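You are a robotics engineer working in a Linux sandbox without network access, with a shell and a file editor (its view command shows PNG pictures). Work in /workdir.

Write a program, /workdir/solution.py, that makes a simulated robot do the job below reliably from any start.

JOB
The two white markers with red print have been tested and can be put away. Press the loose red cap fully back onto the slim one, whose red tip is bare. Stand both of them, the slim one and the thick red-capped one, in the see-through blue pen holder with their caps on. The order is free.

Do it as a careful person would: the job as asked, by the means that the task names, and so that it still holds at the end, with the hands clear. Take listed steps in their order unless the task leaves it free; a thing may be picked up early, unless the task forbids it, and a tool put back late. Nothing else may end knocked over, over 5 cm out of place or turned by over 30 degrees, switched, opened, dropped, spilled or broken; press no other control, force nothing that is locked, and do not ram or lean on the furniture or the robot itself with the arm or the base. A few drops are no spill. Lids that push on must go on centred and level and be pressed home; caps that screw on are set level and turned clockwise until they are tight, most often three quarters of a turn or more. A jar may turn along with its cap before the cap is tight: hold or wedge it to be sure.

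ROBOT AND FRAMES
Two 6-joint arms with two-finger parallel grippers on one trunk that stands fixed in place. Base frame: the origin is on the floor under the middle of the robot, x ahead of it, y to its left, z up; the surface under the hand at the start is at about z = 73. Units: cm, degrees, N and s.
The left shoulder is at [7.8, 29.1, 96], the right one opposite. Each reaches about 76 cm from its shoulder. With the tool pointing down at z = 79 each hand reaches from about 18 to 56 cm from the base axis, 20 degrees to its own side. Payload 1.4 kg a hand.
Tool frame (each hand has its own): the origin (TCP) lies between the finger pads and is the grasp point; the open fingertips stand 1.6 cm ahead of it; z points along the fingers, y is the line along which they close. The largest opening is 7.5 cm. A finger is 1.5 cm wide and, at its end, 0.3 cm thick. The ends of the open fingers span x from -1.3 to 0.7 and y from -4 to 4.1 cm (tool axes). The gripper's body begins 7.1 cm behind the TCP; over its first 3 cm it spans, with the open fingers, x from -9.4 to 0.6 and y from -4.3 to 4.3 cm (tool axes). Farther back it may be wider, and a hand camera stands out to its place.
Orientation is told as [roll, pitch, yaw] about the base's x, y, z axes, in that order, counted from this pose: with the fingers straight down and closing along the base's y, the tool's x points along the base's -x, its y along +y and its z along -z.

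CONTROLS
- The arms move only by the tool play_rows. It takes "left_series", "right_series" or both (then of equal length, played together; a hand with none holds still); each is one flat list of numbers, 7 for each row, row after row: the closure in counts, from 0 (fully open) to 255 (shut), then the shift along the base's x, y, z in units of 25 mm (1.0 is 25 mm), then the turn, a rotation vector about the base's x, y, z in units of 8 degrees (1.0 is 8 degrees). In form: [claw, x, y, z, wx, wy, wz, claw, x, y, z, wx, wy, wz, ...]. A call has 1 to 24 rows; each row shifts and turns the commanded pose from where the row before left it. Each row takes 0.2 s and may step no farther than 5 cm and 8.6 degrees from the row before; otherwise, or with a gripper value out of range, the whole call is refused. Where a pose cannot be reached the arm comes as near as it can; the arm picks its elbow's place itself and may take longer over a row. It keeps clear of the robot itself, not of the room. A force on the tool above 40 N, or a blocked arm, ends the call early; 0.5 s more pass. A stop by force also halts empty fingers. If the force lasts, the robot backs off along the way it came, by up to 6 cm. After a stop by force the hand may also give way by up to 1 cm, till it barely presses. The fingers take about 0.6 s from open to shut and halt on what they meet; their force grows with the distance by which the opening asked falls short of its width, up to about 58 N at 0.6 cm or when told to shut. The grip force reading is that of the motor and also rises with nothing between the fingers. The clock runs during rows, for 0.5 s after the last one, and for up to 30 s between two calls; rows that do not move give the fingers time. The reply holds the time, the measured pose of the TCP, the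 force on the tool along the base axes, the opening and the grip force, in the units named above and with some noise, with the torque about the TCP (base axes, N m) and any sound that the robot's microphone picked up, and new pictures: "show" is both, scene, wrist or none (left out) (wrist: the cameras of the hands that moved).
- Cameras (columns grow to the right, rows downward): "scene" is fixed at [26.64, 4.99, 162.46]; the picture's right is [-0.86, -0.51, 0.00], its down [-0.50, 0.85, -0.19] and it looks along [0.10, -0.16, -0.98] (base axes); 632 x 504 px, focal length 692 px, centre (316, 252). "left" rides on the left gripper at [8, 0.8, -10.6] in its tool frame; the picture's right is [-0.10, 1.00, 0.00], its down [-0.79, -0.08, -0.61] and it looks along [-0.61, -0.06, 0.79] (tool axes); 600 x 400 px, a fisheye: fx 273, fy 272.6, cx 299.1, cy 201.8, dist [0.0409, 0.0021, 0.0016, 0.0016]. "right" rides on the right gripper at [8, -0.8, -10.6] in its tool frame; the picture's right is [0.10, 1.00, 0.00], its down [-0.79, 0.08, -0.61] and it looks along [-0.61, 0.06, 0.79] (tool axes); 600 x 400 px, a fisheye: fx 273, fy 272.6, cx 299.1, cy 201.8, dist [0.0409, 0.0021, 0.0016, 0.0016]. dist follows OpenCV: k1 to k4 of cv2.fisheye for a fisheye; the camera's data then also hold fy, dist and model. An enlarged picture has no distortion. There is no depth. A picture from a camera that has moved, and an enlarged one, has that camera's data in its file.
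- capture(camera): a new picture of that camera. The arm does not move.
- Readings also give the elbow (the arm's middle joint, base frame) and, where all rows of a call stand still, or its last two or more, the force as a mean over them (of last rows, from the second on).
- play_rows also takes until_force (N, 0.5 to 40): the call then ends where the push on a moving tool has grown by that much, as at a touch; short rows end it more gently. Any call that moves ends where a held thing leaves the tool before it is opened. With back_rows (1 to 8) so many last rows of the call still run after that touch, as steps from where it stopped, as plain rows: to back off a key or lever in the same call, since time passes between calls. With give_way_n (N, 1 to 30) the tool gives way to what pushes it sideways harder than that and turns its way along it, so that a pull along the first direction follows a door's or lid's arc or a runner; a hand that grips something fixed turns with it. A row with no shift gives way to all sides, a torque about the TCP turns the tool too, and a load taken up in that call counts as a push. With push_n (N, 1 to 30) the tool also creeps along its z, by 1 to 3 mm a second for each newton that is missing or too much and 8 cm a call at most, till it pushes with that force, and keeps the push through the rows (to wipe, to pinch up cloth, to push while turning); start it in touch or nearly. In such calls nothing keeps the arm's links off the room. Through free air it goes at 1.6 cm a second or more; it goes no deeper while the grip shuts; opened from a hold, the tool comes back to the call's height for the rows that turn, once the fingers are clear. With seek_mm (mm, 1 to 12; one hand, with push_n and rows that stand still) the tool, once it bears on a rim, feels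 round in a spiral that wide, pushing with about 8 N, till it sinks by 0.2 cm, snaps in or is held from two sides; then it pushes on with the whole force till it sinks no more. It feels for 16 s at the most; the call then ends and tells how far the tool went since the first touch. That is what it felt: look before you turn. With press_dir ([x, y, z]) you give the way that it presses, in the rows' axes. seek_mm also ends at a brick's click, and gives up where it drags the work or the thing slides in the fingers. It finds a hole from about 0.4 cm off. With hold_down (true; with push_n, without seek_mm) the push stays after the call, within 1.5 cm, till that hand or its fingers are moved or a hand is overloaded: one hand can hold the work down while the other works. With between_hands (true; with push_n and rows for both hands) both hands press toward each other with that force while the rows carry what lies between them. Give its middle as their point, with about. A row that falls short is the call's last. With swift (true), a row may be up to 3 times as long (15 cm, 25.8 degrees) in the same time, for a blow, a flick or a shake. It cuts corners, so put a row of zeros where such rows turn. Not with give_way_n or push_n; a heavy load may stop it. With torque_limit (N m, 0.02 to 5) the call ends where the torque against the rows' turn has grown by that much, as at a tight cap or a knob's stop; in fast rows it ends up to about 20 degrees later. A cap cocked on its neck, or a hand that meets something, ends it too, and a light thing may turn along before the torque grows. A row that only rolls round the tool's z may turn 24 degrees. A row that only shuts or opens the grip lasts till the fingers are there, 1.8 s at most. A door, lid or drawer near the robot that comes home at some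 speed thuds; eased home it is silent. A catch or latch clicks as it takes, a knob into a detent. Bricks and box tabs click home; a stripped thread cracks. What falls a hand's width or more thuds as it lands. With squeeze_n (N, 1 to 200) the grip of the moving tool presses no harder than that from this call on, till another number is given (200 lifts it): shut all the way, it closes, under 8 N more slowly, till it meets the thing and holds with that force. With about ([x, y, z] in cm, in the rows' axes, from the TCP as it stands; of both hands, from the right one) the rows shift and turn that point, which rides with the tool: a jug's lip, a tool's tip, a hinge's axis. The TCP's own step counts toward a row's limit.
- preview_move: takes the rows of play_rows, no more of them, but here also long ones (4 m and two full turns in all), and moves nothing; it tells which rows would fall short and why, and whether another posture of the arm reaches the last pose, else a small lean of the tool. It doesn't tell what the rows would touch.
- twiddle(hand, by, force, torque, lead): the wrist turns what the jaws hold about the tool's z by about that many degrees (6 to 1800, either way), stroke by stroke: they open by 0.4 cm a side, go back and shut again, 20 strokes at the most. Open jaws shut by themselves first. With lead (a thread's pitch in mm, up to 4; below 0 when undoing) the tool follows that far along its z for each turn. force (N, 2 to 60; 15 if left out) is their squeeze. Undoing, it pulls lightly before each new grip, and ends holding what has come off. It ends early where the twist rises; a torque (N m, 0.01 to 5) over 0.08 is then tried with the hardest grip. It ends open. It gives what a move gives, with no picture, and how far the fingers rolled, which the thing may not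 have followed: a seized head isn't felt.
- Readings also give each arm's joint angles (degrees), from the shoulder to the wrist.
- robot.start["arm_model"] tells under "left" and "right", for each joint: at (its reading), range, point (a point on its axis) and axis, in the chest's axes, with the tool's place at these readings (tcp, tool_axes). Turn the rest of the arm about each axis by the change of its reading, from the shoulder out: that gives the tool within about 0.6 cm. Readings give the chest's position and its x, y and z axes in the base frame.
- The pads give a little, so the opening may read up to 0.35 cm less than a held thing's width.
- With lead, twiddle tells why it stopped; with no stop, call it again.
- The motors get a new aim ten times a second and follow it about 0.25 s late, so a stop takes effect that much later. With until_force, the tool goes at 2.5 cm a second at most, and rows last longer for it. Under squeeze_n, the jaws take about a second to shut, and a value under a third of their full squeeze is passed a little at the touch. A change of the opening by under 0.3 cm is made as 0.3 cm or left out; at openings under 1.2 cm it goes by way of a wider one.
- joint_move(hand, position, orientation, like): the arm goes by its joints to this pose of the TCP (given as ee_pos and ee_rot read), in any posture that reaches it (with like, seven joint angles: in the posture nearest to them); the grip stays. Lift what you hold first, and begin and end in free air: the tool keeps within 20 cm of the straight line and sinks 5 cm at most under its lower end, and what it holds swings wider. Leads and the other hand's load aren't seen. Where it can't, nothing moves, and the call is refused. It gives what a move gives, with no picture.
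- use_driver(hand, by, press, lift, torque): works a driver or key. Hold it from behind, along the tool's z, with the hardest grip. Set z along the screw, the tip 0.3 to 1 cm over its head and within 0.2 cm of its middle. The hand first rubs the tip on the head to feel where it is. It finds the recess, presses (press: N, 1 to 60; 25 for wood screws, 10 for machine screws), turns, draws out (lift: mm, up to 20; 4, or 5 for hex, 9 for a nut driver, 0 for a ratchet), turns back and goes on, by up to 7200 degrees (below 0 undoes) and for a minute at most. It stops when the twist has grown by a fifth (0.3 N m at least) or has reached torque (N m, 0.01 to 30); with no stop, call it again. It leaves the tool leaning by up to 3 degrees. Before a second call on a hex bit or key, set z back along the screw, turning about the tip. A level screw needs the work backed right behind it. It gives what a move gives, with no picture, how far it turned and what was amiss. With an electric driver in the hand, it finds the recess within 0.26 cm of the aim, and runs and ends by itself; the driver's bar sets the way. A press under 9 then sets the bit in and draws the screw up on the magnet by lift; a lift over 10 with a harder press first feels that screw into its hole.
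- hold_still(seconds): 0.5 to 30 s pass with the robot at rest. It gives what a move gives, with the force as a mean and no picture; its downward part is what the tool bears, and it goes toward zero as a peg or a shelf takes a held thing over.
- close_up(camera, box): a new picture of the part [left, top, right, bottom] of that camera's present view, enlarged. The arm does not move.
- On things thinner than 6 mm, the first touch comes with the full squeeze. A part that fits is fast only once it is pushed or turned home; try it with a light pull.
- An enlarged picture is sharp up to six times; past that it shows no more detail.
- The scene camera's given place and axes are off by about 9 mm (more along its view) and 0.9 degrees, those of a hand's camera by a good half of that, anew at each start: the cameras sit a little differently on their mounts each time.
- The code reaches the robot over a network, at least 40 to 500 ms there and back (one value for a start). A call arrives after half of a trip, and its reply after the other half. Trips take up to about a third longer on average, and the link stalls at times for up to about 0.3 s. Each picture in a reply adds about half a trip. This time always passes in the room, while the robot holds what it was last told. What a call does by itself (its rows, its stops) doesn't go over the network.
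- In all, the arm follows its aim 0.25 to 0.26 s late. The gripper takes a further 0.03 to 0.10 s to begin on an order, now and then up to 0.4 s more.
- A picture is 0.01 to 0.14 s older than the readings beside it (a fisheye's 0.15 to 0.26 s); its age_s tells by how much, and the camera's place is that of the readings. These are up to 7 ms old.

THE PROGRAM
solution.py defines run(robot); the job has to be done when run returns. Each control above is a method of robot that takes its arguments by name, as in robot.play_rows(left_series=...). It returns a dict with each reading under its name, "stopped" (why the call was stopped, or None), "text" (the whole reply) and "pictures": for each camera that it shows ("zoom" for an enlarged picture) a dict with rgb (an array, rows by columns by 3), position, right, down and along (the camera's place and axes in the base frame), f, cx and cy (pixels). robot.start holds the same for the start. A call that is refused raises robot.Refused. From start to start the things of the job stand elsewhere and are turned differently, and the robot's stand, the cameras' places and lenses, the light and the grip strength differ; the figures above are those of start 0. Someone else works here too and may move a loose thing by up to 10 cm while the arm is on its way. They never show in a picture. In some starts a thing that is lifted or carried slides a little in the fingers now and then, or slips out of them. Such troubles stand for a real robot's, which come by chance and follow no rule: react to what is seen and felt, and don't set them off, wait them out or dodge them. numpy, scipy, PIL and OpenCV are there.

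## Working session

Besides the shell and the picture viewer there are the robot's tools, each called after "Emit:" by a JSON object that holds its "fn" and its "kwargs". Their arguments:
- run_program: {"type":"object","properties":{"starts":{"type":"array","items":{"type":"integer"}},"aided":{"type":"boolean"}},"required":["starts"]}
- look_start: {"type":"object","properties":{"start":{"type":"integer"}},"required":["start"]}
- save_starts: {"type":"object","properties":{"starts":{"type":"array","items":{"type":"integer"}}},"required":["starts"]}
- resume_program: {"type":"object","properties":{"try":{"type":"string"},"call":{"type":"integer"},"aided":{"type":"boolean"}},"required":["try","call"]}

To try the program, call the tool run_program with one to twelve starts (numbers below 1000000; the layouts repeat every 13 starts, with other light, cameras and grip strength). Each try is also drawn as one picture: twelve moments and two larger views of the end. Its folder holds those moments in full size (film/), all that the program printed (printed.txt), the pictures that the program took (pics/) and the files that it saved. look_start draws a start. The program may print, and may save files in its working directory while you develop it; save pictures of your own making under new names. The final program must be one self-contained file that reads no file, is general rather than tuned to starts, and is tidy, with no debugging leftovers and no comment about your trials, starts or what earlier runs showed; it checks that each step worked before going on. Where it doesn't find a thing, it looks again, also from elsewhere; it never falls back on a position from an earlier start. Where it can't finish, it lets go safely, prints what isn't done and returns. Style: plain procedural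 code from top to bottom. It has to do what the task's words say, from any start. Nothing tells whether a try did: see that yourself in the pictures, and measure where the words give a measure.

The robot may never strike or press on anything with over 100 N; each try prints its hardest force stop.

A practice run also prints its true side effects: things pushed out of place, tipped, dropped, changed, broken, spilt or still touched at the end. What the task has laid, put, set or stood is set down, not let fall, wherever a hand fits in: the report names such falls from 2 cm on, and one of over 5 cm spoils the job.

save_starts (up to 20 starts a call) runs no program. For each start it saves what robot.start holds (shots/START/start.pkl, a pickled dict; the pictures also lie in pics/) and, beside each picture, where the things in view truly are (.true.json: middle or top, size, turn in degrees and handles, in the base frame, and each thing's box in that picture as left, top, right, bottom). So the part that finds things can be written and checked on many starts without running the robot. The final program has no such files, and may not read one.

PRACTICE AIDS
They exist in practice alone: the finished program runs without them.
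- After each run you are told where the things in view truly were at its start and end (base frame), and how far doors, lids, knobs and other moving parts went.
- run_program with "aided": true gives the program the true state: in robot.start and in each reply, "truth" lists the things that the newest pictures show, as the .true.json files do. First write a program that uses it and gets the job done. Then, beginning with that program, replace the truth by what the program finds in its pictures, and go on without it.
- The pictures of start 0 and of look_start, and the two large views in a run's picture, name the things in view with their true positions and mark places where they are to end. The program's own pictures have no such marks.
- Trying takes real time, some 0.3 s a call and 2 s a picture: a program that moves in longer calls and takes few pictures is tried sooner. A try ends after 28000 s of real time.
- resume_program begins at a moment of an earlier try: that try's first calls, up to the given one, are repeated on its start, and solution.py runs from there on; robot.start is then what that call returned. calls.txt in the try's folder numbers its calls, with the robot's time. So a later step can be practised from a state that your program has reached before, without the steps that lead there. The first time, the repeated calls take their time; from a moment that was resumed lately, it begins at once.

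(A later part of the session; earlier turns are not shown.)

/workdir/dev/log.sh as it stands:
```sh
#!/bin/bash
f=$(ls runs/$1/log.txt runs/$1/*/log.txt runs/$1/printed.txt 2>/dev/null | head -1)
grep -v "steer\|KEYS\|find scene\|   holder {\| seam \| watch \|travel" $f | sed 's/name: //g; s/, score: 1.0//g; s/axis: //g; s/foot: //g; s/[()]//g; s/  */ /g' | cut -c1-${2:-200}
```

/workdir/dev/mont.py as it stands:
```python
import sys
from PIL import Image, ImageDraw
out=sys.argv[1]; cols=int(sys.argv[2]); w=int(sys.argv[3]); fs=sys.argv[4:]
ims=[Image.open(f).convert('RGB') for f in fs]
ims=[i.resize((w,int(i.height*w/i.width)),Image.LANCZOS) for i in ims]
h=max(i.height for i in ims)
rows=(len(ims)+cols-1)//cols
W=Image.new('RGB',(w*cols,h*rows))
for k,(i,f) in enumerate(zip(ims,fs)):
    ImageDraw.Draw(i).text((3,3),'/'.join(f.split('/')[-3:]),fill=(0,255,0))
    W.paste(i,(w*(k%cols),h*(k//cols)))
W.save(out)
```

Emit:
{"fn": "run_program", "kwargs": {"starts": [200,201,202,203,204,205,206,207,208,209,210,211], "aided": true}}

```text
start 200: the program ran to its end; ended at 285 s after 232 calls; force stops 0; side effects: none; picture: runs/021_start200/film.png
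truly, at the start (base frame, cm): red ink permanent marker middle [49.8, 0.4, 73.8], turned 179.0 degrees; pen holder top [60.0, -8.1, 73.4], turned 87.0 degrees; red ink slim permanent marker middle [50.0, -16.6, 73.6], turned 180.0 degrees; refillable permanent marker cap middle [51.8, 11.4, 73.8], turned 117.0 degrees; rubber stamp middle [54.0, 27.0, 76.9], turned -160.0 degrees; black ink refillable permanent marker middle [56.4, 13.7, 73.8], turned 117.0 degrees; slim permanent marker cap middle [39.9, -8.0, 75.1], turned 180.0 degrees; permanent marker cap middle [49.7, -4.7, 73.8], turned 179.0 degrees; pen holder middle [60.0, -8.1, 78.4], turned 87.0 degrees; ink pad middle [55.0, 41.0, 73.8], turned 180.0 degrees; slim permanent marker cap middle [70.9, -0.7, 73.7], turned 28.0 degrees; block of packing slips middle [69.0, 32.5, 73.5], turned -172.0 degrees; fineliner middle [65.6, -10.6, 73.5], turned -64.0 degrees; slim whiteboard marker cap middle [74.3, 3.5, 73.7], turned 20.0 degrees; curled top note middle [68.7, -27.2, 75.9], its own corners [[73.0, -26.7, 79.0], [64.6, -28.8, 79.0], [64.8, -29.6, 73.6], [73.2, -27.5, 73.6]], 36% lying open; fineliner cap middle [70.3, -8.2, 73.6], turned -64.0 degrees
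truly, at the end (base frame, cm): red ink permanent marker middle [62.5, -5.3, 80.0], turned 5.0 degrees; pen holder top [61.8, -7.8, 73.4], turned 90.0 degrees; red ink slim permanent marker middle [62.1, -10.0, 79.9], turned -7.0 degrees; rubber stamp middle [54.0, 27.0, 76.9], turned -160.0 degrees; refillable permanent marker cap middle [51.8, 11.4, 73.8], turned 117.0 degrees; ink pad middle [55.0, 41.0, 73.8], turned 180.0 degrees; black ink refillable permanent marker middle [56.4, 13.7, 73.8], turned 117.0 degrees; slim permanent marker cap middle [62.2, -10.0, 85.0], turned 24.0 degrees; marker refill pot middle [55.0, 56.0, 76.5], turned -120.0 degrees
truly, parts that move: click pen button slides from 0 (shut) to 8 (open) mm: -0 at the start, -0 to -0 on the way, -0 at the end

start 201: the simulator could not run this start; take another

start 202: the program ran to its end; ended at 276 s after 237 calls; force stops 0; side effects: none; picture: runs/021_start202/film.png
truly, at the start (base frame, cm): red ink permanent marker middle [44.8, 10.4, 73.8], turned 179.0 degrees; pen holder top [56.1, -1.5, 73.4], turned 82.0 degrees; red ink slim permanent marker middle [45.0, -6.6, 73.6], turned 180.0 degrees; slim permanent marker cap middle [34.9, 2.0, 75.1], turned 180.0 degrees; permanent marker cap middle [44.7, 5.3, 73.8], turned 179.0 degrees; refillable permanent marker cap middle [46.8, 21.4, 73.8], turned 117.0 degrees; pen holder middle [56.1, -1.5, 78.4], turned 82.0 degrees; black ink refillable permanent marker middle [51.4, 23.7, 73.8], turned 117.0 degrees; fineliner middle [61.5, -4.4, 73.5], turned -68.0 degrees; rubber stamp middle [49.0, 37.0, 76.9], turned -160.0 degrees; curled top note middle [63.7, -17.2, 75.9], its own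 corners [[68.0, -16.7, 79.0], [59.7, -18.8, 79.0], [59.8, -19.6, 73.6], [68.2, -17.5, 73.6]], 36% lying open; sticky note pad middle [63.2, -15.2, 73.3], turned -166.0 degrees; click pen middle [63.0, -16.2, 74.0], turned 104.0 degrees; fineliner cap middle [66.4, -2.4, 73.6], turned -68.0 degrees; slim permanent marker cap middle [65.9, 9.3, 73.7], turned 28.0 degrees
truly, at the end (base frame, cm): red ink permanent marker middle [56.1, -4.0, 80.0], turned -134.0 degrees; pen holder top [56.1, -1.5, 73.4], turned 82.0 degrees; red ink slim permanent marker middle [57.4, 0.7, 79.9], turned -141.0 degrees; refillable permanent marker cap middle [46.8, 21.4, 73.8], turned 117.0 degrees; rubber stamp middle [49.0, 37.0, 76.9], turned -160.0 degrees; black ink refillable permanent marker middle [51.4, 23.7, 73.8], turned 117.0 degrees; ink pad middle [50.0, 51.0, 73.8], turned 180.0 degrees; permanent marker cap middle [56.0, -4.0, 85.2], turned -134.0 degrees; slim permanent marker cap middle [57.4, 0.6, 85.0], turned -42.0 degrees
truly, parts that move: click pen button slides from 0 (shut) to 8 (open) mm: -0 at the start, -0 to -0 on the way, -0 at the end

start 203: the program ran to its end; ended at 409 s after 275 calls; force stops 0; side effects: none; picture: runs/021_start203/film.png
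truly, at the start (base frame, cm): red ink permanent marker middle [44.8, 0.4, 73.8], turned 179.0 degrees; pen holder top [53.9, -10.3, 73.4], turned -23.0 degrees; red ink slim permanent marker middle [45.0, -16.6, 73.6], turned 180.0 degrees; slim permanent marker cap middle [34.9, -8.0, 75.1], turned 180.0 degrees; ink pad middle [50.0, 41.0, 73.8], turned 180.0 degrees; rubber stamp middle [49.0, 27.0, 76.9], turned -160.0 degrees; marker refill pot middle [50.0, 56.0, 76.5], turned -120.0 degrees; permanent marker cap middle [44.7, -4.7, 73.8], turned 179.0 degrees; fineliner middle [49.7, -14.8, 73.5], turned -174.0 degrees; fineliner cap middle [50.3, -20.0, 73.6], turned -174.0 degrees; pen holder middle [53.9, -10.3, 78.4], turned -23.0 degrees; mesh pen pot middle [50.5, 69.0, 77.9], turned 180.0 degrees; refillable permanent marker cap middle [46.8, 11.4, 73.8], turned 117.0 degrees; black ink refillable permanent marker middle [51.4, 13.7, 73.8], turned 117.0 degrees; block of packing slips middle [64.0, 32.5, 73.5], turned -172.0 degrees; curled top note middle [63.7, -27.2, 75.9], its own corners [[68.0, -26.7, 79.0], [59.6, -28.8, 79.0], [59.8, -29.6, 73.6], [68.2, -27.5, 73.6]], 36% lying open
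truly, at the end (base frame, cm): red ink permanent marker middle [55.5, -8.4, 80.0], turned -139.0 degrees; pen holder top [53.9, -10.3, 73.4], turned -23.0 degrees; red ink slim permanent marker middle [53.2, -11.9, 79.9], turned -75.0 degrees; rubber stamp middle [49.0, 27.0, 76.9], turned -160.0 degrees; fineliner cap middle [50.3, -20.0, 73.6], turned -174.0 degrees; slim permanent marker cap middle [53.1, -11.8, 85.0], turned 100.0 degrees; ink pad middle [50.0, 41.0, 73.8], turned 180.0 degrees; refillable permanent marker cap middle [46.8, 11.4, 73.8], turned 117.0 degrees; fineliner middle [49.7, -14.8, 73.5], turned -174.0 degrees; black ink refillable permanent marker middle [51.4, 13.7, 73.8], turned 117.0 degrees; permanent marker cap middle [55.5, -8.4, 85.2], turned -139.0 degrees; pen holder middle [53.9, -10.3, 78.4], turned -23.0 degrees; marker refill pot middle [50.0, 56.0, 76.5], turned -120.0 degrees; curled top note middle [63.7, -27.2, 75.9], its own corners [[68.0, -26.7, 79.0], [59.6, -28.8, 79.0], [59.8, -29.6, 73.6], [68.2, -27.5, 73.6]], 36% lying open; click pen middle [63.0, -26.2, 74.0], turned 104.0 degrees; sticky note pad middle [63.2, -25.2, 73.3], turned -166.0 degrees
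truly, parts that move: click pen button slides from 0 (shut) to 8 (open) mm: -0 at the start, -0 to -0 on the way, -0 at the end

start 204: the program ran to its end; ended at 260 s after 203 calls; force stops 0; side effects: none; picture: runs/021_start204/film.png
truly, at the start (base frame, cm): red ink permanent marker middle [44.8, 5.4, 73.8], turned 179.0 degrees; pen holder top [56.0, -3.9, 73.4], turned 9.0 degrees; red ink slim permanent marker middle [45.0, -11.6, 73.6], turned 180.0 degrees; slim permanent marker cap middle [34.9, -3.0, 75.1], turned 180.0 degrees; refillable permanent marker cap middle [46.8, 16.4, 73.8], turned 117.0 degrees; permanent marker cap middle [44.7, 0.3, 73.8], turned 179.0 degrees; black ink refillable permanent marker middle [51.4, 18.7, 73.8], turned 117.0 degrees; fineliner middle [54.8, -9.9, 73.5], turned -142.0 degrees; pen holder middle [56.0, -3.9, 78.4], turned 9.0 degrees; rubber stamp middle [49.0, 32.0, 76.9], turned -160.0 degrees; fineliner cap middle [58.1, -14.0, 73.6], turned -141.0 degrees; curled top note middle [63.7, -22.2, 75.9], its own corners [[68.0, -21.7, 79.0], [59.7, -23.8, 79.0], [59.8, -24.6, 73.6], [68.2, -22.5, 73.6]], 36% lying open; click pen middle [63.0, -21.2, 74.0], turned 104.0 degrees; sticky note pad middle [63.2, -20.2, 73.3], turned -166.0 degrees; slim permanent marker cap middle [65.9, 4.3, 73.7], turned 28.0 degrees
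truly, at the end (base frame, cm): red ink permanent marker middle [56.6, -1.5, 80.0], turned -133.0 degrees; pen holder top [56.0, -3.9, 73.4], turned 9.0 degrees; red ink slim permanent marker middle [56.8, -6.3, 79.9], turned -6.0 degrees; rubber stamp middle [49.0, 32.0, 76.9], turned -160.0 degrees; refillable permanent marker cap middle [46.8, 16.4, 73.8], turned 117.0 degrees; black ink refillable permanent marker middle [51.4, 18.7, 73.8], turned 117.0 degrees; ink pad middle [50.0, 46.0, 73.8], turned 180.0 degrees; slim permanent marker cap middle [56.8, -6.3, 85.0], turned 64.0 degrees; fineliner middle [54.8, -9.9, 73.5], turned -142.0 degrees; permanent marker cap middle [56.5, -1.6, 85.2], turned -133.0 degrees; curled top note middle [63.7, -22.2, 75.9], its own corners [[68.0, -21.7, 79.0], [59.7, -23.8, 79.0], [59.8, -24.6, 73.6], [68.2, -22.5, 73.6]], 36% lying open; pen holder middle [56.0, -3.9, 78.4], turned 9.0 degrees; marker refill pot middle [50.0, 61.0, 76.5], turned -120.0 degrees; click pen middle [63.0, -21.2, 74.0], turned 104.0 degrees; sticky note pad middle [63.2, -20.2, 73.3], turned -166.0 degrees
truly, parts that move: click pen button slides from 0 (shut) to 8 (open) mm: -0 at the start, -0 to -0 on the way, -0 at the end

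start 205: the program ran to its end; ended at 253 s after 216 calls; force stops 0; side effects: none; picture: runs/021_start205/film.png
truly, at the start (base frame, cm): red ink permanent marker middle [44.8, 0.4, 73.8], turned 179.0 degrees; pen holder top [54.2, -9.3, 73.4], turned -69.0 degrees; red ink slim permanent marker middle [49.0, -17.3, 73.6], turned 172.0 degrees; refillable permanent marker cap middle [46.8, 11.4, 73.8], turned 117.0 degrees; slim permanent marker cap middle [34.9, -8.0, 75.1], turned 180.0 degrees; permanent marker cap middle [44.7, -4.7, 73.8], turned 179.0 degrees; fineliner cap middle [44.8, -13.4, 73.6], turned -39.0 degrees; black ink refillable permanent marker middle [51.4, 13.7, 73.8], turned 117.0 degrees; rubber stamp middle [49.0, 27.0, 76.9], turned -160.0 degrees; fineliner middle [48.1, -9.4, 73.5], turned -39.0 degrees; pen holder middle [54.2, -9.3, 78.4], turned -69.0 degrees; curled top note middle [63.7, -27.2, 75.9], its own corners [[68.0, -26.7, 79.0], [59.6, -28.8, 79.0], [59.8, -29.6, 73.6], [68.2, -27.5, 73.6]], 36% lying open; click pen middle [63.0, -26.2, 74.0], turned 104.0 degrees; sticky note pad middle [63.2, -25.2, 73.3], turned -166.0 degrees; slim permanent marker cap middle [65.9, -0.7, 73.7], turned 28.0 degrees; slim whiteboard marker cap middle [69.3, 3.5, 73.7], turned 20.0 degrees
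truly, at the end (base frame, cm): red ink permanent marker middle [54.5, -6.7, 80.0], turned -3.0 degrees; pen holder top [54.6, -8.9, 73.4], turned -68.0 degrees; red ink slim permanent marker middle [52.7, -9.3, 79.9], turned 70.0 degrees; rubber stamp middle [49.0, 27.0, 76.9], turned -160.0 degrees; fineliner cap middle [44.8, -13.4, 73.6], turned -39.0 degrees; ink pad middle [50.0, 41.0, 73.8], turned 180.0 degrees; refillable permanent marker cap middle [46.8, 11.4, 73.8], turned 117.0 degrees; slim permanent marker cap middle [52.7, -9.3, 85.0], turned 152.0 degrees; black ink refillable permanent marker middle [51.4, 13.7, 73.8], turned 117.0 degrees; fineliner middle [48.1, -9.4, 73.5], turned -39.0 degrees; permanent marker cap middle [54.5, -6.7, 85.2], turned -3.0 degrees; pen holder middle [54.6, -8.9, 78.4], turned -68.0 degrees; marker refill pot middle [50.0, 56.0, 76.5], turned -120.0 degrees; curled top note middle [63.7, -27.2, 75.9], its own corners [[68.0, -26.7, 79.0], [59.6, -28.8, 79.0], [59.8, -29.6, 73.6], [68.2, -27.5, 73.6]], 36% lying open; click pen middle [63.0, -26.2, 74.0], turned 104.0 degrees; sticky note pad middle [63.2, -25.2, 73.3], turned -166.0 degrees
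truly, parts that move: click pen button slides from 0 (shut) to 8 (open) mm: -0 at the start, -0 to -0 on the way, -0 at the end

start 206: the program ran to its end; ended at 296 s after 199 calls; force stops 0; side effects: none; picture: runs/021_start206/film.png
truly, at the start (base frame, cm): red ink permanent marker middle [39.8, 0.4, 73.8], turned 179.0 degrees; pen holder top [49.8, -11.6, 73.4], turned 9.0 degrees; red ink slim permanent marker middle [40.0, -16.6, 73.6], turned 180.0 degrees; slim permanent marker cap middle [29.9, -8.0, 75.1], turned 180.0 degrees; fineliner middle [46.3, -18.3, 73.5], turned 12.0 degrees; pen holder middle [49.8, -11.6, 78.4], turned 9.0 degrees; fineliner cap middle [47.4, -23.4, 73.5], turned 12.0 degrees; permanent marker cap middle [39.7, -4.7, 73.8], turned 179.0 degrees; ink pad middle [45.0, 41.0, 73.8], turned 180.0 degrees; rubber stamp middle [44.0, 27.0, 76.9], turned -160.0 degrees; marker refill pot middle [45.0, 56.0, 76.5], turned -120.0 degrees; curled top note middle [58.7, -27.2, 75.9], its own corners [[63.0, -26.7, 79.0], [54.7, -28.8, 79.0], [54.8, -29.6, 73.6], [63.2, -27.5, 73.6]], 36% lying open; click pen middle [58.0, -26.2, 74.0], turned 104.0 degrees; sticky note pad middle [58.2, -25.2, 73.3], turned -166.0 degrees; mesh pen pot middle [45.5, 69.0, 77.9], turned 180.0 degrees; click pen button middle [64.5, -24.8, 74.0], slid to -0.0 (shut 0.0, open 0.8)
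truly, at the end (base frame, cm): red ink permanent marker middle [50.3, -9.1, 80.0], turned -135.0 degrees; pen holder top [49.8, -11.6, 73.4], turned 9.0 degrees; red ink slim permanent marker middle [50.4, -13.6, 79.9], turned -137.0 degrees; rubber stamp middle [44.0, 27.0, 76.9], turned -160.0 degrees; slim permanent marker cap middle [50.4, -13.5, 85.0], turned 62.0 degrees; fineliner cap middle [47.4, -23.4, 73.5], turned 12.0 degrees; ink pad middle [45.0, 41.0, 73.8], turned 180.0 degrees; refillable permanent marker cap middle [41.8, 11.4, 73.8], turned 117.0 degrees; fineliner middle [46.3, -18.3, 73.5], turned 12.0 degrees; permanent marker cap middle [50.3, -9.2, 85.2], turned -135.0 degrees; black ink refillable permanent marker middle [46.4, 13.7, 73.8], turned 117.0 degrees; pen holder middle [49.8, -11.6, 78.4], turned 9.0 degrees; marker refill pot middle [45.0, 56.0, 76.5], turned -120.0 degrees; curled top note middle [58.7, -27.2, 75.9], its own corners [[63.0, -26.7, 79.0], [54.7, -28.8, 79.0], [54.8, -29.6, 73.6], [63.2, -27.5, 73.6]], 36% lying open; click pen middle [58.0, -26.2, 74.0], turned 104.0 degrees; sticky note pad middle [58.2, -25.2, 73.3], turned -166.0 degrees
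truly, parts that move: click pen button slides from 0 (shut) to 8 (open) mm: -0 at the start, -0 to -0 on the way, -0 at the end

start 207: the program ran to its end; ended at 263 s after 225 calls; force stops 0; side effects: none; picture: runs/021_start207/film.png
truly, at the start (base frame, cm): red ink permanent marker middle [49.8, 0.4, 73.8], turned 179.0 degrees; pen holder top [59.5, -10.8, 73.4], turned -28.0 degrees; red ink slim permanent marker middle [50.0, -16.6, 73.6], turned 180.0 degrees; ink pad middle [55.0, 41.0, 73.8], turned 180.0 degrees; marker refill pot middle [55.0, 56.0, 76.5], turned -120.0 degrees; slim permanent marker cap middle [39.9, -8.0, 75.1], turned 180.0 degrees; rubber stamp middle [54.0, 27.0, 76.9], turned -160.0 degrees; mesh pen pot middle [55.5, 69.0, 77.9], turned 180.0 degrees; fineliner cap middle [55.1, -20.2, 73.6], turned -178.0 degrees; permanent marker cap middle [49.7, -4.7, 73.8], turned 179.0 degrees; fineliner middle [54.9, -14.9, 73.5], turned -179.0 degrees; pen holder middle [59.5, -10.8, 78.4], turned -28.0 degrees; block of packing slips middle [69.0, 32.5, 73.5], turned -172.0 degrees; curled top note middle [68.7, -27.2, 75.9], its own corners [[73.0, -26.7, 79.0], [64.6, -28.8, 79.0], [64.8, -29.6, 73.6], [73.2, -27.5, 73.6]], 36% lying open; refillable permanent marker cap middle [51.8, 11.4, 73.8], turned 117.0 degrees; black ink refillable permanent marker middle [56.4, 13.7, 73.8], turned 117.0 degrees
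truly, at the end (base frame, cm): red ink permanent marker middle [61.5, -8.9, 80.0], turned 0.0 degrees; pen holder top [59.5, -10.8, 73.4], turned -28.0 degrees; red ink slim permanent marker middle [58.4, -12.7, 79.9], turned -62.0 degrees; rubber stamp middle [54.0, 27.0, 76.9], turned -160.0 degrees; fineliner cap middle [55.1, -20.2, 73.6], turned -178.0 degrees; refillable permanent marker cap middle [51.8, 11.4, 73.8], turned 117.0 degrees; slim permanent marker cap middle [58.5, -12.7, 85.0], turned 9.0 degrees; ink pad middle [55.0, 41.0, 73.8], turned 180.0 degrees; fineliner middle [54.9, -14.9, 73.5], turned -179.0 degrees; black ink refillable permanent marker middle [56.4, 13.7, 73.8], turned 117.0 degrees; pen holder middle [59.5, -10.8, 78.4], turned -28.0 degrees; permanent marker cap middle [61.6, -8.9, 85.2], turned 0.0 degrees; marker refill pot middle [55.0, 56.0, 76.5], turned -120.0 degrees
truly, parts that move: click pen button slides from 0 (shut) to 8 (open) mm: -0 at the start, -0 to -0 on the way, -0 at the end

start 208: the program ran to its end; ended at 344 s after 252 calls; force stops 0; side effects: none; picture: runs/021_start208/film.png
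truly, at the start (base frame, cm): red ink permanent marker middle [44.8, 0.4, 73.8], turned 179.0 degrees; pen holder top [55.2, -6.3, 73.4], turned -153.0 degrees; red ink slim permanent marker middle [45.0, -16.6, 73.6], turned 180.0 degrees; slim permanent marker cap middle [34.9, -8.0, 75.1], turned 180.0 degrees; permanent marker cap middle [44.7, -4.7, 73.8], turned 179.0 degrees; pen holder middle [55.2, -6.3, 78.4], turned -153.0 degrees; ink pad middle [50.0, 41.0, 73.8], turned 180.0 degrees; rubber stamp middle [49.0, 27.0, 76.9], turned -160.0 degrees; marker refill pot middle [50.0, 56.0, 76.5], turned -120.0 degrees; curled top note middle [63.7, -27.2, 75.9], its own corners [[68.0, -26.7, 79.0], [59.6, -28.8, 79.0], [59.8, -29.6, 73.6], [68.2, -27.5, 73.6]], 36% lying open; sticky note pad middle [63.2, -25.2, 73.3], turned -166.0 degrees; click pen middle [63.0, -26.2, 74.0], turned 104.0 degrees; fineliner cap middle [50.1, 2.7, 73.6], turned 56.0 degrees; fineliner middle [54.5, -0.2, 73.5], turned 56.0 degrees; mesh pen pot middle [50.5, 69.0, 77.9], turned 180.0 degrees; refillable permanent marker cap middle [46.8, 11.4, 73.8], turned 117.0 degrees
truly, at the end (base frame, cm): red ink permanent marker middle [29.6, -6.0, 73.8], turned 179.0 degrees; pen holder top [55.1, -6.3, 73.4], turned -153.0 degrees; red ink slim permanent marker middle [58.1, -5.6, 79.9], turned -41.0 degrees; permanent marker cap middle [29.5, -11.1, 73.8], turned 179.0 degrees; rubber stamp middle [49.0, 27.0, 76.9], turned -160.0 degrees; ink pad middle [50.0, 41.0, 73.8], turned 180.0 degrees; refillable permanent marker cap middle [46.8, 11.4, 73.8], turned 117.0 degrees; black ink refillable permanent marker middle [51.4, 13.7, 73.8], turned 117.0 degrees; marker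 refill pot middle [50.0, 56.0, 76.5], turned -120.0 degrees; pen holder middle [55.1, -6.3, 78.4], turned -153.0 degrees; slim permanent marker cap middle [58.2, -5.6, 85.0], turned -11.0 degrees; fineliner cap middle [50.1, 2.7, 73.6], turned 56.0 degrees; curled top note middle [63.7, -27.2, 75.9], its own corners [[68.0, -26.7, 79.0], [59.6, -28.8, 79.0], [59.8, -29.6, 73.6], [68.2, -27.5, 73.6]], 36% lying open; click pen middle [63.0, -26.2, 74.0], turned 104.0 degrees; sticky note pad middle [63.2, -25.2, 73.3], turned -166.0 degrees; block of packing slips middle [64.0, 32.5, 73.5], turned -172.0 degrees
truly, parts that move: click pen button slides from 0 (shut) to 8 (open) mm: -0 at the start, -0 to -0 on the way, -0 at the end
Not done: the thick marker does not stand in the holder.

start 209: the program ran to its end; ended at 370 s after 233 calls; force stops 0; side effects: none; picture: runs/021_start209/film.png
truly, at the start (base frame, cm): red ink permanent marker middle [49.8, 10.4, 73.8], turned 179.0 degrees; pen holder top [58.8, -1.6, 73.4], turned 71.0 degrees; red ink slim permanent marker middle [50.0, -6.6, 73.6], turned 180.0 degrees; slim permanent marker cap middle [39.9, 2.0, 75.1], turned 180.0 degrees; permanent marker cap middle [49.7, 5.3, 73.8], turned 179.0 degrees; refillable permanent marker cap middle [51.8, 21.4, 73.8], turned 117.0 degrees; pen holder middle [58.8, -1.6, 78.4], turned 71.0 degrees; black ink refillable permanent marker middle [56.4, 23.7, 73.8], turned 117.0 degrees; rubber stamp middle [54.0, 37.0, 76.9], turned -160.0 degrees; fineliner middle [63.6, -5.5, 73.5], turned -79.0 degrees; curled top note middle [68.7, -17.2, 75.9], its own corners [[73.0, -16.7, 79.0], [64.7, -18.8, 79.0], [64.8, -19.6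, 73.6], [73.2, -17.5, 73.6]], 36% lying open; sticky note pad middle [68.2, -15.2, 73.3], turned -166.0 degrees; click pen middle [68.0, -16.2, 74.0], turned 104.0 degrees
truly, at the end (base frame, cm): red ink permanent marker middle [58.2, -4.1, 80.0], turned -131.0 degrees; red ink slim permanent marker middle [60.3, 0.3, 79.9], turned 103.0 degrees; refillable permanent marker cap middle [51.8, 21.4, 73.8], turned 117.0 degrees; rubber stamp middle [54.0, 37.0, 76.9], turned -160.0 degrees; black ink refillable permanent marker middle [56.4, 23.7, 73.8], turned 117.0 degrees; permanent marker cap middle [58.2, -4.1, 85.2], turned -131.0 degrees; ink pad middle [55.0, 51.0, 73.8], turned 180.0 degrees
truly, parts that move: click pen button slides from 0 (shut) to 8 (open) mm: -0 at the start, -0 to -0 on the way, -0 at the end
Not done: the slim marker does not stand in the holder.

start 210: the program ran to its end; ended at 304 s after 212 calls; force stops 0; side effects: none; picture: runs/021_start210/film.png
truly, at the start (base frame, cm): red ink permanent marker middle [39.8, 10.4, 73.8], turned 179.0 degrees; pen holder top [48.6, -3.0, 73.4], turned 45.0 degrees; red ink slim permanent marker middle [40.0, -6.6, 73.6], turned 180.0 degrees; slim permanent marker cap middle [29.9, 2.0, 75.1], turned 180.0 degrees; pen holder middle [48.6, -3.0, 78.4], turned 45.0 degrees; permanent marker cap middle [39.7, 5.3, 73.8], turned 179.0 degrees; fineliner middle [51.1, -8.6, 73.5], turned -106.0 degrees; rubber stamp middle [44.0, 37.0, 76.9], turned -160.0 degrees; fineliner cap middle [56.2, -10.0, 73.6], turned -106.0 degrees; ink pad middle [45.0, 51.0, 73.8], turned 180.0 degrees; curled top note middle [58.7, -17.2, 75.9], its own corners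 [[63.0, -16.7, 79.0], [54.7, -18.8, 79.0], [54.8, -19.6, 73.6], [63.2, -17.5, 73.6]], 36% lying open; click pen middle [58.0, -16.2, 74.0], turned 104.0 degrees; sticky note pad middle [58.2, -15.2, 73.3], turned -166.0 degrees; marker refill pot middle [45.0, 66.0, 76.5], turned -120.0 degrees; refillable permanent marker cap middle [41.8, 21.4, 73.8], turned 117.0 degrees; black ink refillable permanent marker middle [46.4, 23.7, 73.8], turned 117.0 degrees
truly, at the end (base frame, cm): red ink permanent marker middle [51.3, -1.5, 80.0], turned -141.0 degrees; pen holder top [49.0, -2.9, 73.4], turned 45.0 degrees; red ink slim permanent marker middle [47.6, -3.8, 79.9], turned 69.0 degrees; rubber stamp middle [44.0, 37.0, 76.9], turned -160.0 degrees; refillable permanent marker cap middle [41.8, 21.4, 73.8], turned 117.0 degrees; black ink refillable permanent marker middle [46.4, 23.7, 73.8], turned 117.0 degrees; slim permanent marker cap middle [47.6, -3.9, 85.0], turned -147.0 degrees; ink pad middle [45.0, 51.0, 73.8], turned 180.0 degrees; fineliner middle [51.1, -8.6, 73.5], turned -106.0 degrees; permanent marker cap middle [51.2, -1.6, 85.2], turned -141.0 degrees; pen holder middle [49.0, -2.9, 78.4], turned 45.0 degrees; curled top note middle [58.7, -17.2, 75.9], its own corners [[63.0, -16.7, 79.0], [54.7, -18.8, 79.0], [54.8, -19.6, 73.6], [63.2, -17.5, 73.6]], 36% lying open; click pen middle [58.0, -16.2, 74.0], turned 104.0 degrees; block of packing slips middle [59.0, 42.5, 73.5], turned -172.0 degrees; sticky note pad middle [58.2, -15.2, 73.3], turned -166.0 degrees; fineliner cap middle [56.2, -10.0, 73.6], turned -106.0 degrees
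truly, parts that move: click pen button slides from 0 (shut) to 8 (open) mm: -0 at the start, -0 to -0 on the way, -0 at the end

start 211: the program ran to its end; ended at 341 s after 236 calls; force stops 0; side effects: none; picture: runs/021_start211/film.png
truly, at the start (base frame, cm): red ink permanent marker middle [39.8, 5.4, 73.8], turned 179.0 degrees; pen holder top [50.2, -4.5, 73.4], turned 12.0 degrees; red ink slim permanent marker middle [40.0, -11.6, 73.6], turned 180.0 degrees; refillable permanent marker cap middle [41.8, 16.4, 73.8], turned 117.0 degrees; black ink refillable permanent marker middle [46.4, 18.7, 73.8], turned 117.0 degrees; slim permanent marker cap middle [29.9, -3.0, 75.1], turned 180.0 degrees; rubber stamp middle [44.0, 32.0, 76.9], turned -160.0 degrees; permanent marker cap middle [39.7, 0.3, 73.8], turned 179.0 degrees; pen holder middle [50.2, -4.5, 78.4], turned 12.0 degrees; fineliner middle [49.3, -10.6, 73.5], turned -139.0 degrees; fineliner cap middle [52.8, -14.5, 73.6], turned -139.0 degrees; slim permanent marker cap middle [60.9, 4.3, 73.7], turned 28.0 degrees; slim whiteboard marker cap middle [64.3, 8.5, 73.7], turned 20.0 degrees; curled top note middle [58.7, -22.2, 75.9], its own corners [[63.0, -21.7, 79.0], [54.7, -23.8, 79.0], [54.8, -24.6, 73.6], [63.2, -22.5, 73.6]], 36% lying open; sticky note pad middle [58.2, -20.2, 73.3], turned -166.0 degrees; click pen middle [58.0, -21.2, 74.0], turned 104.0 degrees
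truly, at the end (base frame, cm): red ink permanent marker middle [50.4, -2.4, 80.0], turned -135.0 degrees; pen holder top [50.2, -4.5, 73.4], turned 12.0 degrees; red ink slim permanent marker middle [50.7, -6.7, 79.9], turned 61.0 degrees; rubber stamp middle [44.0, 32.0, 76.9], turned -160.0 degrees; refillable permanent marker cap middle [41.8, 16.4, 73.8], turned 117.0 degrees; black ink refillable permanent marker middle [46.4, 18.7, 73.8], turned 117.0 degrees; ink pad middle [45.0, 46.0, 73.8], turned 180.0 degrees; slim permanent marker cap middle [50.6, -6.7, 85.0], turned 150.0 degrees; fineliner middle [49.3, -10.6, 73.5], turned -139.0 degrees; fineliner cap middle [52.8, -14.5, 73.6], turned -139.0 degrees; permanent marker cap middle [50.4, -2.5, 85.2], turned -135.0 degrees; curled top note middle [58.7, -22.2, 75.9], its own corners [[63.0, -21.7, 79.0], [54.7, -23.8, 79.0], [54.8, -24.6, 73.6], [63.2, -22.5, 73.6]], 36% lying open; pen holder middle [50.2, -4.5, 78.4], turned 12.0 degrees; click pen middle [58.0, -21.2, 74.0], turned 104.0 degrees; sticky note pad middle [58.2, -20.2, 73.3], turned -166.0 degrees; block of packing slips middle [59.0, 37.5, 73.5], turned -172.0 degrees
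truly, parts that move: click pen button slides from 0 (shut) to 8 (open) mm: -0 at the start, -0 to -0 on the way, -0 at the end
```

```bash
cd /workdir; for s in 200 202 203 204 205 206 207 208 209 210 211; do echo "== $s: $(dev/log.sh 021_start$s 60 | grep 'FAILED\|DROPPED\|STOP\|stage\|TEXT' | grep -v look_for_strays | tr '\n' ';' | cut -c1-420)"; done; echo; dev/log.sh 021_start208 190 | sed -n 1,60p
```

```text
== 200: [164|139] TEXT [heard: snap];
== 202: [112|93] FAILED cap_marker ;[126|102] FAILED cap_marker ;[180|158] TEXT [heard: snap];
== 203: [210|140] FAILED cap_marker ;[290|202] TEXT [heard: snap];
== 204: [160|133] TEXT [heard: snap];
== 205: [161|145] TEXT [heard: snap];
== 206: [182|128] TEXT [heard: snap];
== 207: [168|153] TEXT [heard: snap];
== 208: [41|30] FAILED store_marker thick,;[66|46] FAILED store_marker thick,;[90|62] FAILED store_marker thick,;[110|75] FAILED store_marker thick,;[225|168] TEXT [heard: snap];[294|212] FAILED store_marker slim,;
== 209: [32|21] STOP stopped in row 5 left hand: the held thing left;[32|21] TEXT [stopped in row 5 left hand: the held thing lef;[32|21] DROPPED left;[32|21] FAILED store_marker thick,;[244|157] TEXT [heard: snap];
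== 210: [126|85] FAILED cap_marker ;[191|137] TEXT [heard: snap];
== 211: [208|154] TEXT [heard: snap];[286|198] FAILED store_marker slim,;

[3|7] SURVEY [55.74 -6.59 83.9 ] [thick mid [45.49 -0.37 73.85] axis [-0.01 -1. 0. ] score 0.83, bare mid [ 45.7 -16.83 73.65] axis [ 0. -1. 0.] score 0.88, cap mid [35.69 -8.29 75.15] axis 
[3|7] TRUTH thick [44.8, 0.4, 73.8] y179 t90; slim [45.0, -16.6, 73.6] y180 t90; cap [34.9, -8.0, 75.1] y180 t0; holder [55.2, -6.3, 78.4] y-153 t0
[3|7] take thick 2.20, right, {thick, [10.85, 0. , 5.96], [-0.91, 0. , -0.41]}, [ 1. , -0.01, 0. ]
[10|9] pick thick mid [44.76 0.95 73.68] axis [ 0.01 -1. -0.01] score 0.98 at [45.67 -5.98 82.37]
[12|11] pick thick mid [44.6 1.06 73.67] axis [ 0.01 -1. -0.01] score 0.85 at [44.86 -4.24 77.72]
[19|18] touch 0.27
[20|19] gap 1.64
[22|21] grip right {thick, [10.85, 0. , 5.96], [-0.91, 0. , -0.41]} -> {thick, [10.75, 0.2 , 5.88], [-0.92, -0. , -0.4 ], score: 0.83} gap 1.64
[22|21] insertion right 1.17, [-0.7 , 2.36, 0. ], [-0.94, 0.34, 0. ]
[22|21] lookouts [4.19, [ 37.16, -3.35, 104.19], [51.32, 5.47, 96.36]]
[29|24] grip right {thick, [10.75, 0.2 , 5.88], [-0.92, -0. , -0.4 ], score: 0.83} -> {thick, [10.71, 0.2 , 5.86], [-0.92, -0. , -0.4 ], score: 0.60} gap 1.64
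[33|26] TRUTH thick [54.5, -4.6, 92.7] y23 t5; slim [45.0, -16.6, 73.6] y180 t90; holder [55.2, -6.3, 78.4] y-153 t0
[36|28] TRUTH thick [54.5, -4.6, 92.7] y23 t5; slim [45.0, -16.6, 73.6] y180 t90; holder [55.2, -6.3, 78.4] y-153 t0
[41|30] FAILED store_marker thick,
[44|35] SURVEY [55.74 -6.59 83.9 ] [bare mid [ 45.7 -16.83 73.65] axis [ 0. -1. 0.] score 0.88, cap mid [35.7 -8.3 75.15] axis [0. 0. 1.] score 0.89]
[44|35] TRUTH thick [26.9, -23.8, 84.4] y-62 t56; slim [45.0, -16.6, 73.6] y180 t90; cap [34.9, -8.0, 75.1] y180 t0; holder [55.2, -6.3, 78.4] y-153 t0
[44|35] insertion right 1.22, [2.32, 0.81, 0. ], [-0.87, 0.5 , 0. ]
[44|35] lookouts [3.99, [ 38.01, -0.17, 104.19], [54.08, 2.64, 94.36]]
[51|37] grip right {thick, [10.71, 0.2 , 5.86], [-0.92, -0. , -0.4 ], score: 0.60} -> {thick, [10.73, 0.21, 5.87], [-0.92, -0. , -0.4 ], score: 0.54} gap 1.64
[54|39] TRUTH thick [58.1, -6.4, 94.7] y13 t2; slim [45.0, -16.6, 73.6] y180 t90; holder [55.2, -6.3, 78.4] y-153 t0
[57|41] TRUTH thick [58.1, -6.4, 94.7] y13 t2; slim [45.0, -16.6, 73.6] y180 t90; holder [55.2, -6.3, 78.4] y-153 t0
[57|41] offset [ 0.29 -0.72 4.41] resid [-0. -0.02 -0. 0.02] tilts [ 0.5 -1.68] lean [ 1.6 -0.9 0. ]
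[60|44] TRUTH thick [57.7, -5.7, 91.9] y14 t0; slim [45.0, -16.6, 73.6] y180 t90; holder [55.2, -6.3, 78.4] y-153 t0
[66|46] FAILED store_marker thick,
[69|51] SURVEY [55.74 -6.59 83.9 ] [bare mid [ 45.7 -16.83 73.65] axis [ 0. -1. 0.] score 0.88, cap mid [35.7 -8.3 75.15] axis [0. 0. 1.] score 0.89]
[69|51] TRUTH thick [27.0, -23.8, 84.4] y-62 t56; slim [45.0, -16.6, 73.6] y180 t90; cap [34.9, -8.0, 75.1] y180 t0; holder [55.2, -6.3, 78.4] y-153 t0
[69|51] insertion right 1.20, [-0.7 , 2.36, 0. ], [-0.87, 0.5 , 0. ]
[69|51] lookouts [4.21, [ 35.52, 0.73, 101.36], [53.48, 6.05, 96.36]]
[75|53] grip right {thick, [10.73, 0.21, 5.87], [-0.92, -0. , -0.4 ], score: 0.54} -> {thick, [10.69, 0.18, 5.88], [-0.92, -0. , -0.4 ], score: 0.59} gap 1.64
[78|55] TRUTH thick [54.7, -5.4, 93.9] y13 t3; slim [45.0, -16.6, 73.6] y180 t90; holder [55.2, -6.3, 78.4] y-153 t0
[81|57] TRUTH thick [54.7, -5.4, 93.9] y13 t3; slim [45.0, -16.6, 73.6] y180 t90; holder [55.2, -6.3, 78.4] y-153 t0
[81|57] offset [-0.16 -1.37 3.5 ] resid [ 0. 0.03 0. -0.03] tilts [-0.01 -2.72] lean [ 2.37 -0.74 -0. ]
[85|60] TRUTH thick [54.7, -3.7, 91.8] y14 t0; slim [45.0, -16.6, 73.6] y180 t90; holder [55.2, -6.3, 78.4] y-153 t0
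[90|62] FAILED store_marker thick,
[93|67] SURVEY [55.74 -6.59 83.9 ] [bare mid [ 45.7 -16.83 73.65] axis [ 0. -1. 0.] score 0.88, cap mid [35.7 -8.3 75.15] axis [0. 0. 1.] score 0.89]
[93|67] TRUTH thick [27.2, -23.9, 84.4] y-62 t56; slim [45.0, -16.6, 73.6] y180 t90; cap [34.9, -8.0, 75.1] y180 t0; holder [55.2, -6.3, 78.4] y-153 t0
[93|67] insertion right 1.23, [-0.7 , 2.36, 0. ], [-0.87, 0.5 , 0. ]
[93|67] lookouts [4.18, [40.41, -1.05, 98.36], [52.88, 9.46, 98.36]]
[99|69] grip right {thick, [10.69, 0.18, 5.88], [-0.92, -0. , -0.4 ], score: 0.59} -> {thick, [10.69, 0.19, 5.85], [-0.92, -0. , -0.4 ], score: 0.57} gap 1.64
[103|71] TRUTH thick [54.9, -5.2, 93.9] y13 t3; slim [45.0, -16.6, 73.6] y180 t90; holder [55.2, -6.3, 78.4] y-153 t0
[106|73] TRUTH thick [54.9, -5.2, 93.9] y13 t3; slim [45.0, -16.6, 73.6] y180 t90; holder [55.2, -6.3, 78.4] y-153 t0
[110|75] FAILED store_marker thick,
[110|75] put down 5.86
[126|85] set down -0.18
[133|94] SURVEY [55.74 -6.59 83.9 ] [thick mid [30.37 -6.72 73.85] axis [-0.01 -1. 0. ] score 0.88, bare mid [ 45.7 -16.83 73.65] axis [ 0. -1. 0.] score 0.88, cap mid [35.69 -8.29 75.15] ax
[133|94] TRUTH thick [29.6, -6.0, 73.8] y179 t90; slim [45.0, -16.6, 73.6] y180 t90; cap [34.9, -8.0, 75.1] y180 t0; holder [55.2, -6.3, 78.4] y-153 t0
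[133|94] take cap 0.13, left, {cap, [0.75, 0. , 3.6 ], [-0.37, 0. , -0.93]}, [0.5 , 0.87, 0. ]
[140|96] pick cap mid [ 34.75 -10.3 75.05] axis [0.02 0.06 1. ] score 0.94 at [34.73 -7.85 83.87]
[142|98] pick cap mid [ 34.75 -10.19 75.16] axis [0.03 0.06 1. ] score 0.93 at [34.49 -9.74 79.35]
[150|103] gap 1.26
[152|105] grip left {cap, [0.75, 0. , 3.6 ], [-0.37, 0. , -0.93]} -> {cap, [ 0.74, -0.14, 3.57], [-0.37, -0. , -0.93], score: 0.92} gap 1.26
[156|106] take bare 0.13, right, {bare, [-7.35, 0. , 3.57], [ 0.94, 0. , -0.34]}, [-1., -0., 0.]
[159|108] pick bare mid [ 45.23 -15.96 73.51] axis [ 0.02 -1. 0.01] score 0.95 at [ 45.91 -18.62 82.14]
[161|110] pick bare mid [ 45.05 -15.97 73.56] axis [ 0.02 -1. 0.01] score 0.92 at [ 45.04 -17.81 77.24]
[168|116] touch 0.34
[169|117] gap 1.12
[171|119] grip right {bare, [-7.35, 0. , 3.57], [ 0.94, 0. , -0.34]} -> {bare, [-6.89, 0.29, 3.59], [ 0.94, -0.02, -0.35], score: 0.64} gap 1.12
[171|119] capping 1.02, [35., 2., 73.], [0.9 , 0.44, 0. ], [ 0.82, -0.57, 0. ]
[179|122] grip right {bare, [-6.89, 0.29, 3.59], [ 0.94, -0.02, -0.35], score: 0.64} -> {bare, [-6.85, 0.22, 3.68], [ 0.93, -0.01, -0.36], score: 0.52} gap 1.12
[186|129] stand 0.26
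```

```bash
cd /workdir && for s in 208 211; do grep "watch" runs/021_start$s/log.txt | sed 's/top: //; s/spin: //; s/score//g; s/axis//g; s/  */ /g; s/[(),:]//g' | cut -c1-210; done; python3 dev/mont.py /tmp/m.jpg 4 400 $(ls runs/021_start208/fit_0*_holder.jpg | sed -n 2,5p) $(ls runs/021_start208/fit_0{10,11,13,14}_*.jpg)
```

```text
[33|26] watch {[54.69 -9.1  84.84] 244.91  0.88  [0.  0.05 1. ]} thick mid [53.8 -6.85 94.11] [0.05 0.05 1. ] 0.94 own thick mid [54.62 -4.14 93.47] [0.04 0.02 1. ] 0.60
[36|28] watch {[55.71 -9.9  85. ] 251.58  0.18  [-0.15 -0.  0.99]} thick mid [54.54 -5.99 94.79] [0.03 0.01 1. ] 0.93 own thick mid [54.63 -4.14 93.51] [0.04 0.01 1. ] 0.60
[54|39] watch {[54.99 -9.16 85.22] 244.72  0.88  [-0.02 0.05 1. ]} thick mid [57.36 -8.62 96.77] [-0. 0.04 1. ] 0.93 own thick mid [58.1 -5.7 95.56] [-0.01 -0. 1. ] 0.54
[57|41] watch {[55.7  -7.57 85.42] 245.52  0.33  [-0.07 0.06 1. ]} thick mid [57.82 -7.16 96.88] [-0.02 -0. 1. ] 0.90 own thick mid [58.08 -5.71 95.54] [-0.01 -0. 1. ] 0.54
[60|44] watch {[55.3  1.31 84.27] 255.56  0.01  [0.02 0.02 1. ]} thick mid [56.14 -1.88 94.21] [-0.05 0.01 1. ] 0.58 own thick mid [57.66 -4.94 92.77] [-0.04 0.01 1. ] 0.54
[78|55] watch {[54.8  -9.17 85.36] 244.59  0.84  [-0.01 0.05 1. ]} thick mid [53.59 -7.46 95.92] [0.03 0.04 1. ] 0.96 own thick mid [54.75 -4.64 94.75] [0.01 0. 1. ] 0.59
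[81|57] watch {[55.73 -7.82 85.66] 244.93  0.40  [-0.07 0.06 1. ]} thick mid [54.6 -6.55 96.04] [-0.02 0.01 1. ] 0.89 own thick mid [54.76 -4.62 94.76] [0.01 0. 1. ] 0.59
[85|60] watch {[ 55.78 -12.57 83.56] 253.49  0.10  [ 0.01 -0.02 1. ]} thick mid [54.86 -5.48 93.65] [-0.06 -0. 1. ] 0.93 own thick mid [54.75 -2.97 92.71] [-0.04 0.01 1. ] 0.59
[103|71] watch {[54.96 -8.72 85.31] 244.50  0.84  [-0.02 0.05 1. ]} thick mid [53.75 -6.76 95.75] [0.03 0.04 1. ] 0.95 own thick mid [54.95 -4.44 94.77] [0.02 0.01 1. ] 0.58
[106|73] watch {[ 56.11 -10.59 84.36] 245.76  0.17  [0.  0.08 1. ]} thick mid [54.91 -6.62 96.04] [-0.02 0. 1. ] 0.92 own thick mid [54.98 -4.42 94.78] [0.01 0.01 1. ] 0.58
[286|208] watch {[54.8  -9.14 84.75] 244.67  0.92  [-0.  0.06 1. ]} slim mid [54.35 -7.38 94.92] [0.02 0.05 1. ] 0.97 own slim mid [55.09 -4.55 94.28] [0.01 0.01 1. ] 0.66
[290|210] watch {[54.94 -2.01 82.98] 245.46  0.01  [ 0.06 -0.06 1. ]} slim mid [54.2 -4.17 95.76] [0.01 0.01 1. ] 0.87 own slim mid [55.08 -4.53 94.27] [0.01 0.01 1. ] 0.66
[307|220] watch {[55.1  -9.25 85.13] 244.57  0.88  [-0.02 0.06 1. ]} slim mid [57.5 -8.95 96.28] [0. 0.04 1. ] 0.93 own slim mid [58.11 -6.02 95.27] [ 0. -0. 1.] 0.79
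[310|222] watch {[55.81 -8.18 85.6 ] 245.09  0.44  [-0.06 0.06 1. ]} slim mid [57.89 -7.57 96.75] [-0.01 0.01 1. ] 0.96 own slim mid [58.09 -6.01 95.24] [ 0. -0. 1.] 0.79
[313|225] watch {[55.81 -8.18 85.59] 244.92  0.45  [-0.05 0.06 1. ]} slim mid [57.28 -5.78 94.29] [-0.03 0.01 1. ] 0.97 own slim mid [57.62 -4.81 92.65] [-0.02 0.01 1. ] 0.79
[36|24] watch {[50.72 -3.64 84.27] 51.86  0.94  [ 0.01 -0.02 1. ]} thick mid [48.63 -0.99 94.19] [ 0.05 -0.05 1. ] 0.88 own thick mid [48.72 -2.47 95.23] [-0. -0.01 1. ] 0.58
[40|26] watch {[50.45 -4.46 83.7 ] 51.32  0.81  [ 0.02 -0.02 1. ]} thick mid [49.31 -1.2 93.34] [-0.01 -0.01 1. ] 0.94 own thick mid [48.7 -2.47 95.19] [-0. -0.01 1. ] 0.58
[44|29] watch {[50.2  -4.46 83.88] 51.93  0.75  [ 0.03 -0.03 1. ]} thick mid [51. -1.9 91.59] [-0.05 -0.03 1. ] 0.92 own thick mid [50.39 -3.37 93.48] [-0.05 -0.03 1. ] 0.58
[277|194] watch {[51.5  -6.51 84.87] 50.67  0.87  [-0.02 0.02 1. ]} slim mid [50.39 -9.52 95.92] [0.01 0.02 1. ] 0.96 own slim mid [49.23 -7.52 95.78] [0.03 0.02 1. ] 0.60
[281|196] watch {[49.93 -7.06 82.51] 49.34  0.22  [ 0.05 -0.05 1. ]} slim mid [49.27 -9.27 95.84] [-0.05 0.01 1. ] 0.96 own slim mid [49.23 -7.51 95.82] [0.03 0.02 1. ] 0.60
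[298|205] watch {[51.57 -6.64 84.79] 50.50  0.86  [-0.03 0.02 1. ]} slim mid [50.12 -9.7 96.65] [-0. -0. 1.] 0.96 own slim mid [48.93 -7.67 96.48] [0.02 0.01 1. ] 0.57
[302|207] watch {[51.23 -6.55 84.52] 50.55  0.69  [-0.05 0.01 1. ]} slim mid [48.85 -9.6 96.41] [-0.07 0.01 1. ] 0.96 own slim mid [48.94 -7.66 96.5 ] [0.02 0.01 1. ] 0.57
[307|210] watch {[51.23 -6.54 84.54] 50.56  0.71  [-0.05 0.01 1. ]} slim mid [50.76 -8.61 92.99] [-0.05 0.01 1. ] 0.93 own slim mid [50.71 -6.84 92.76] [0.04 0.02 1. ] 0.57
```

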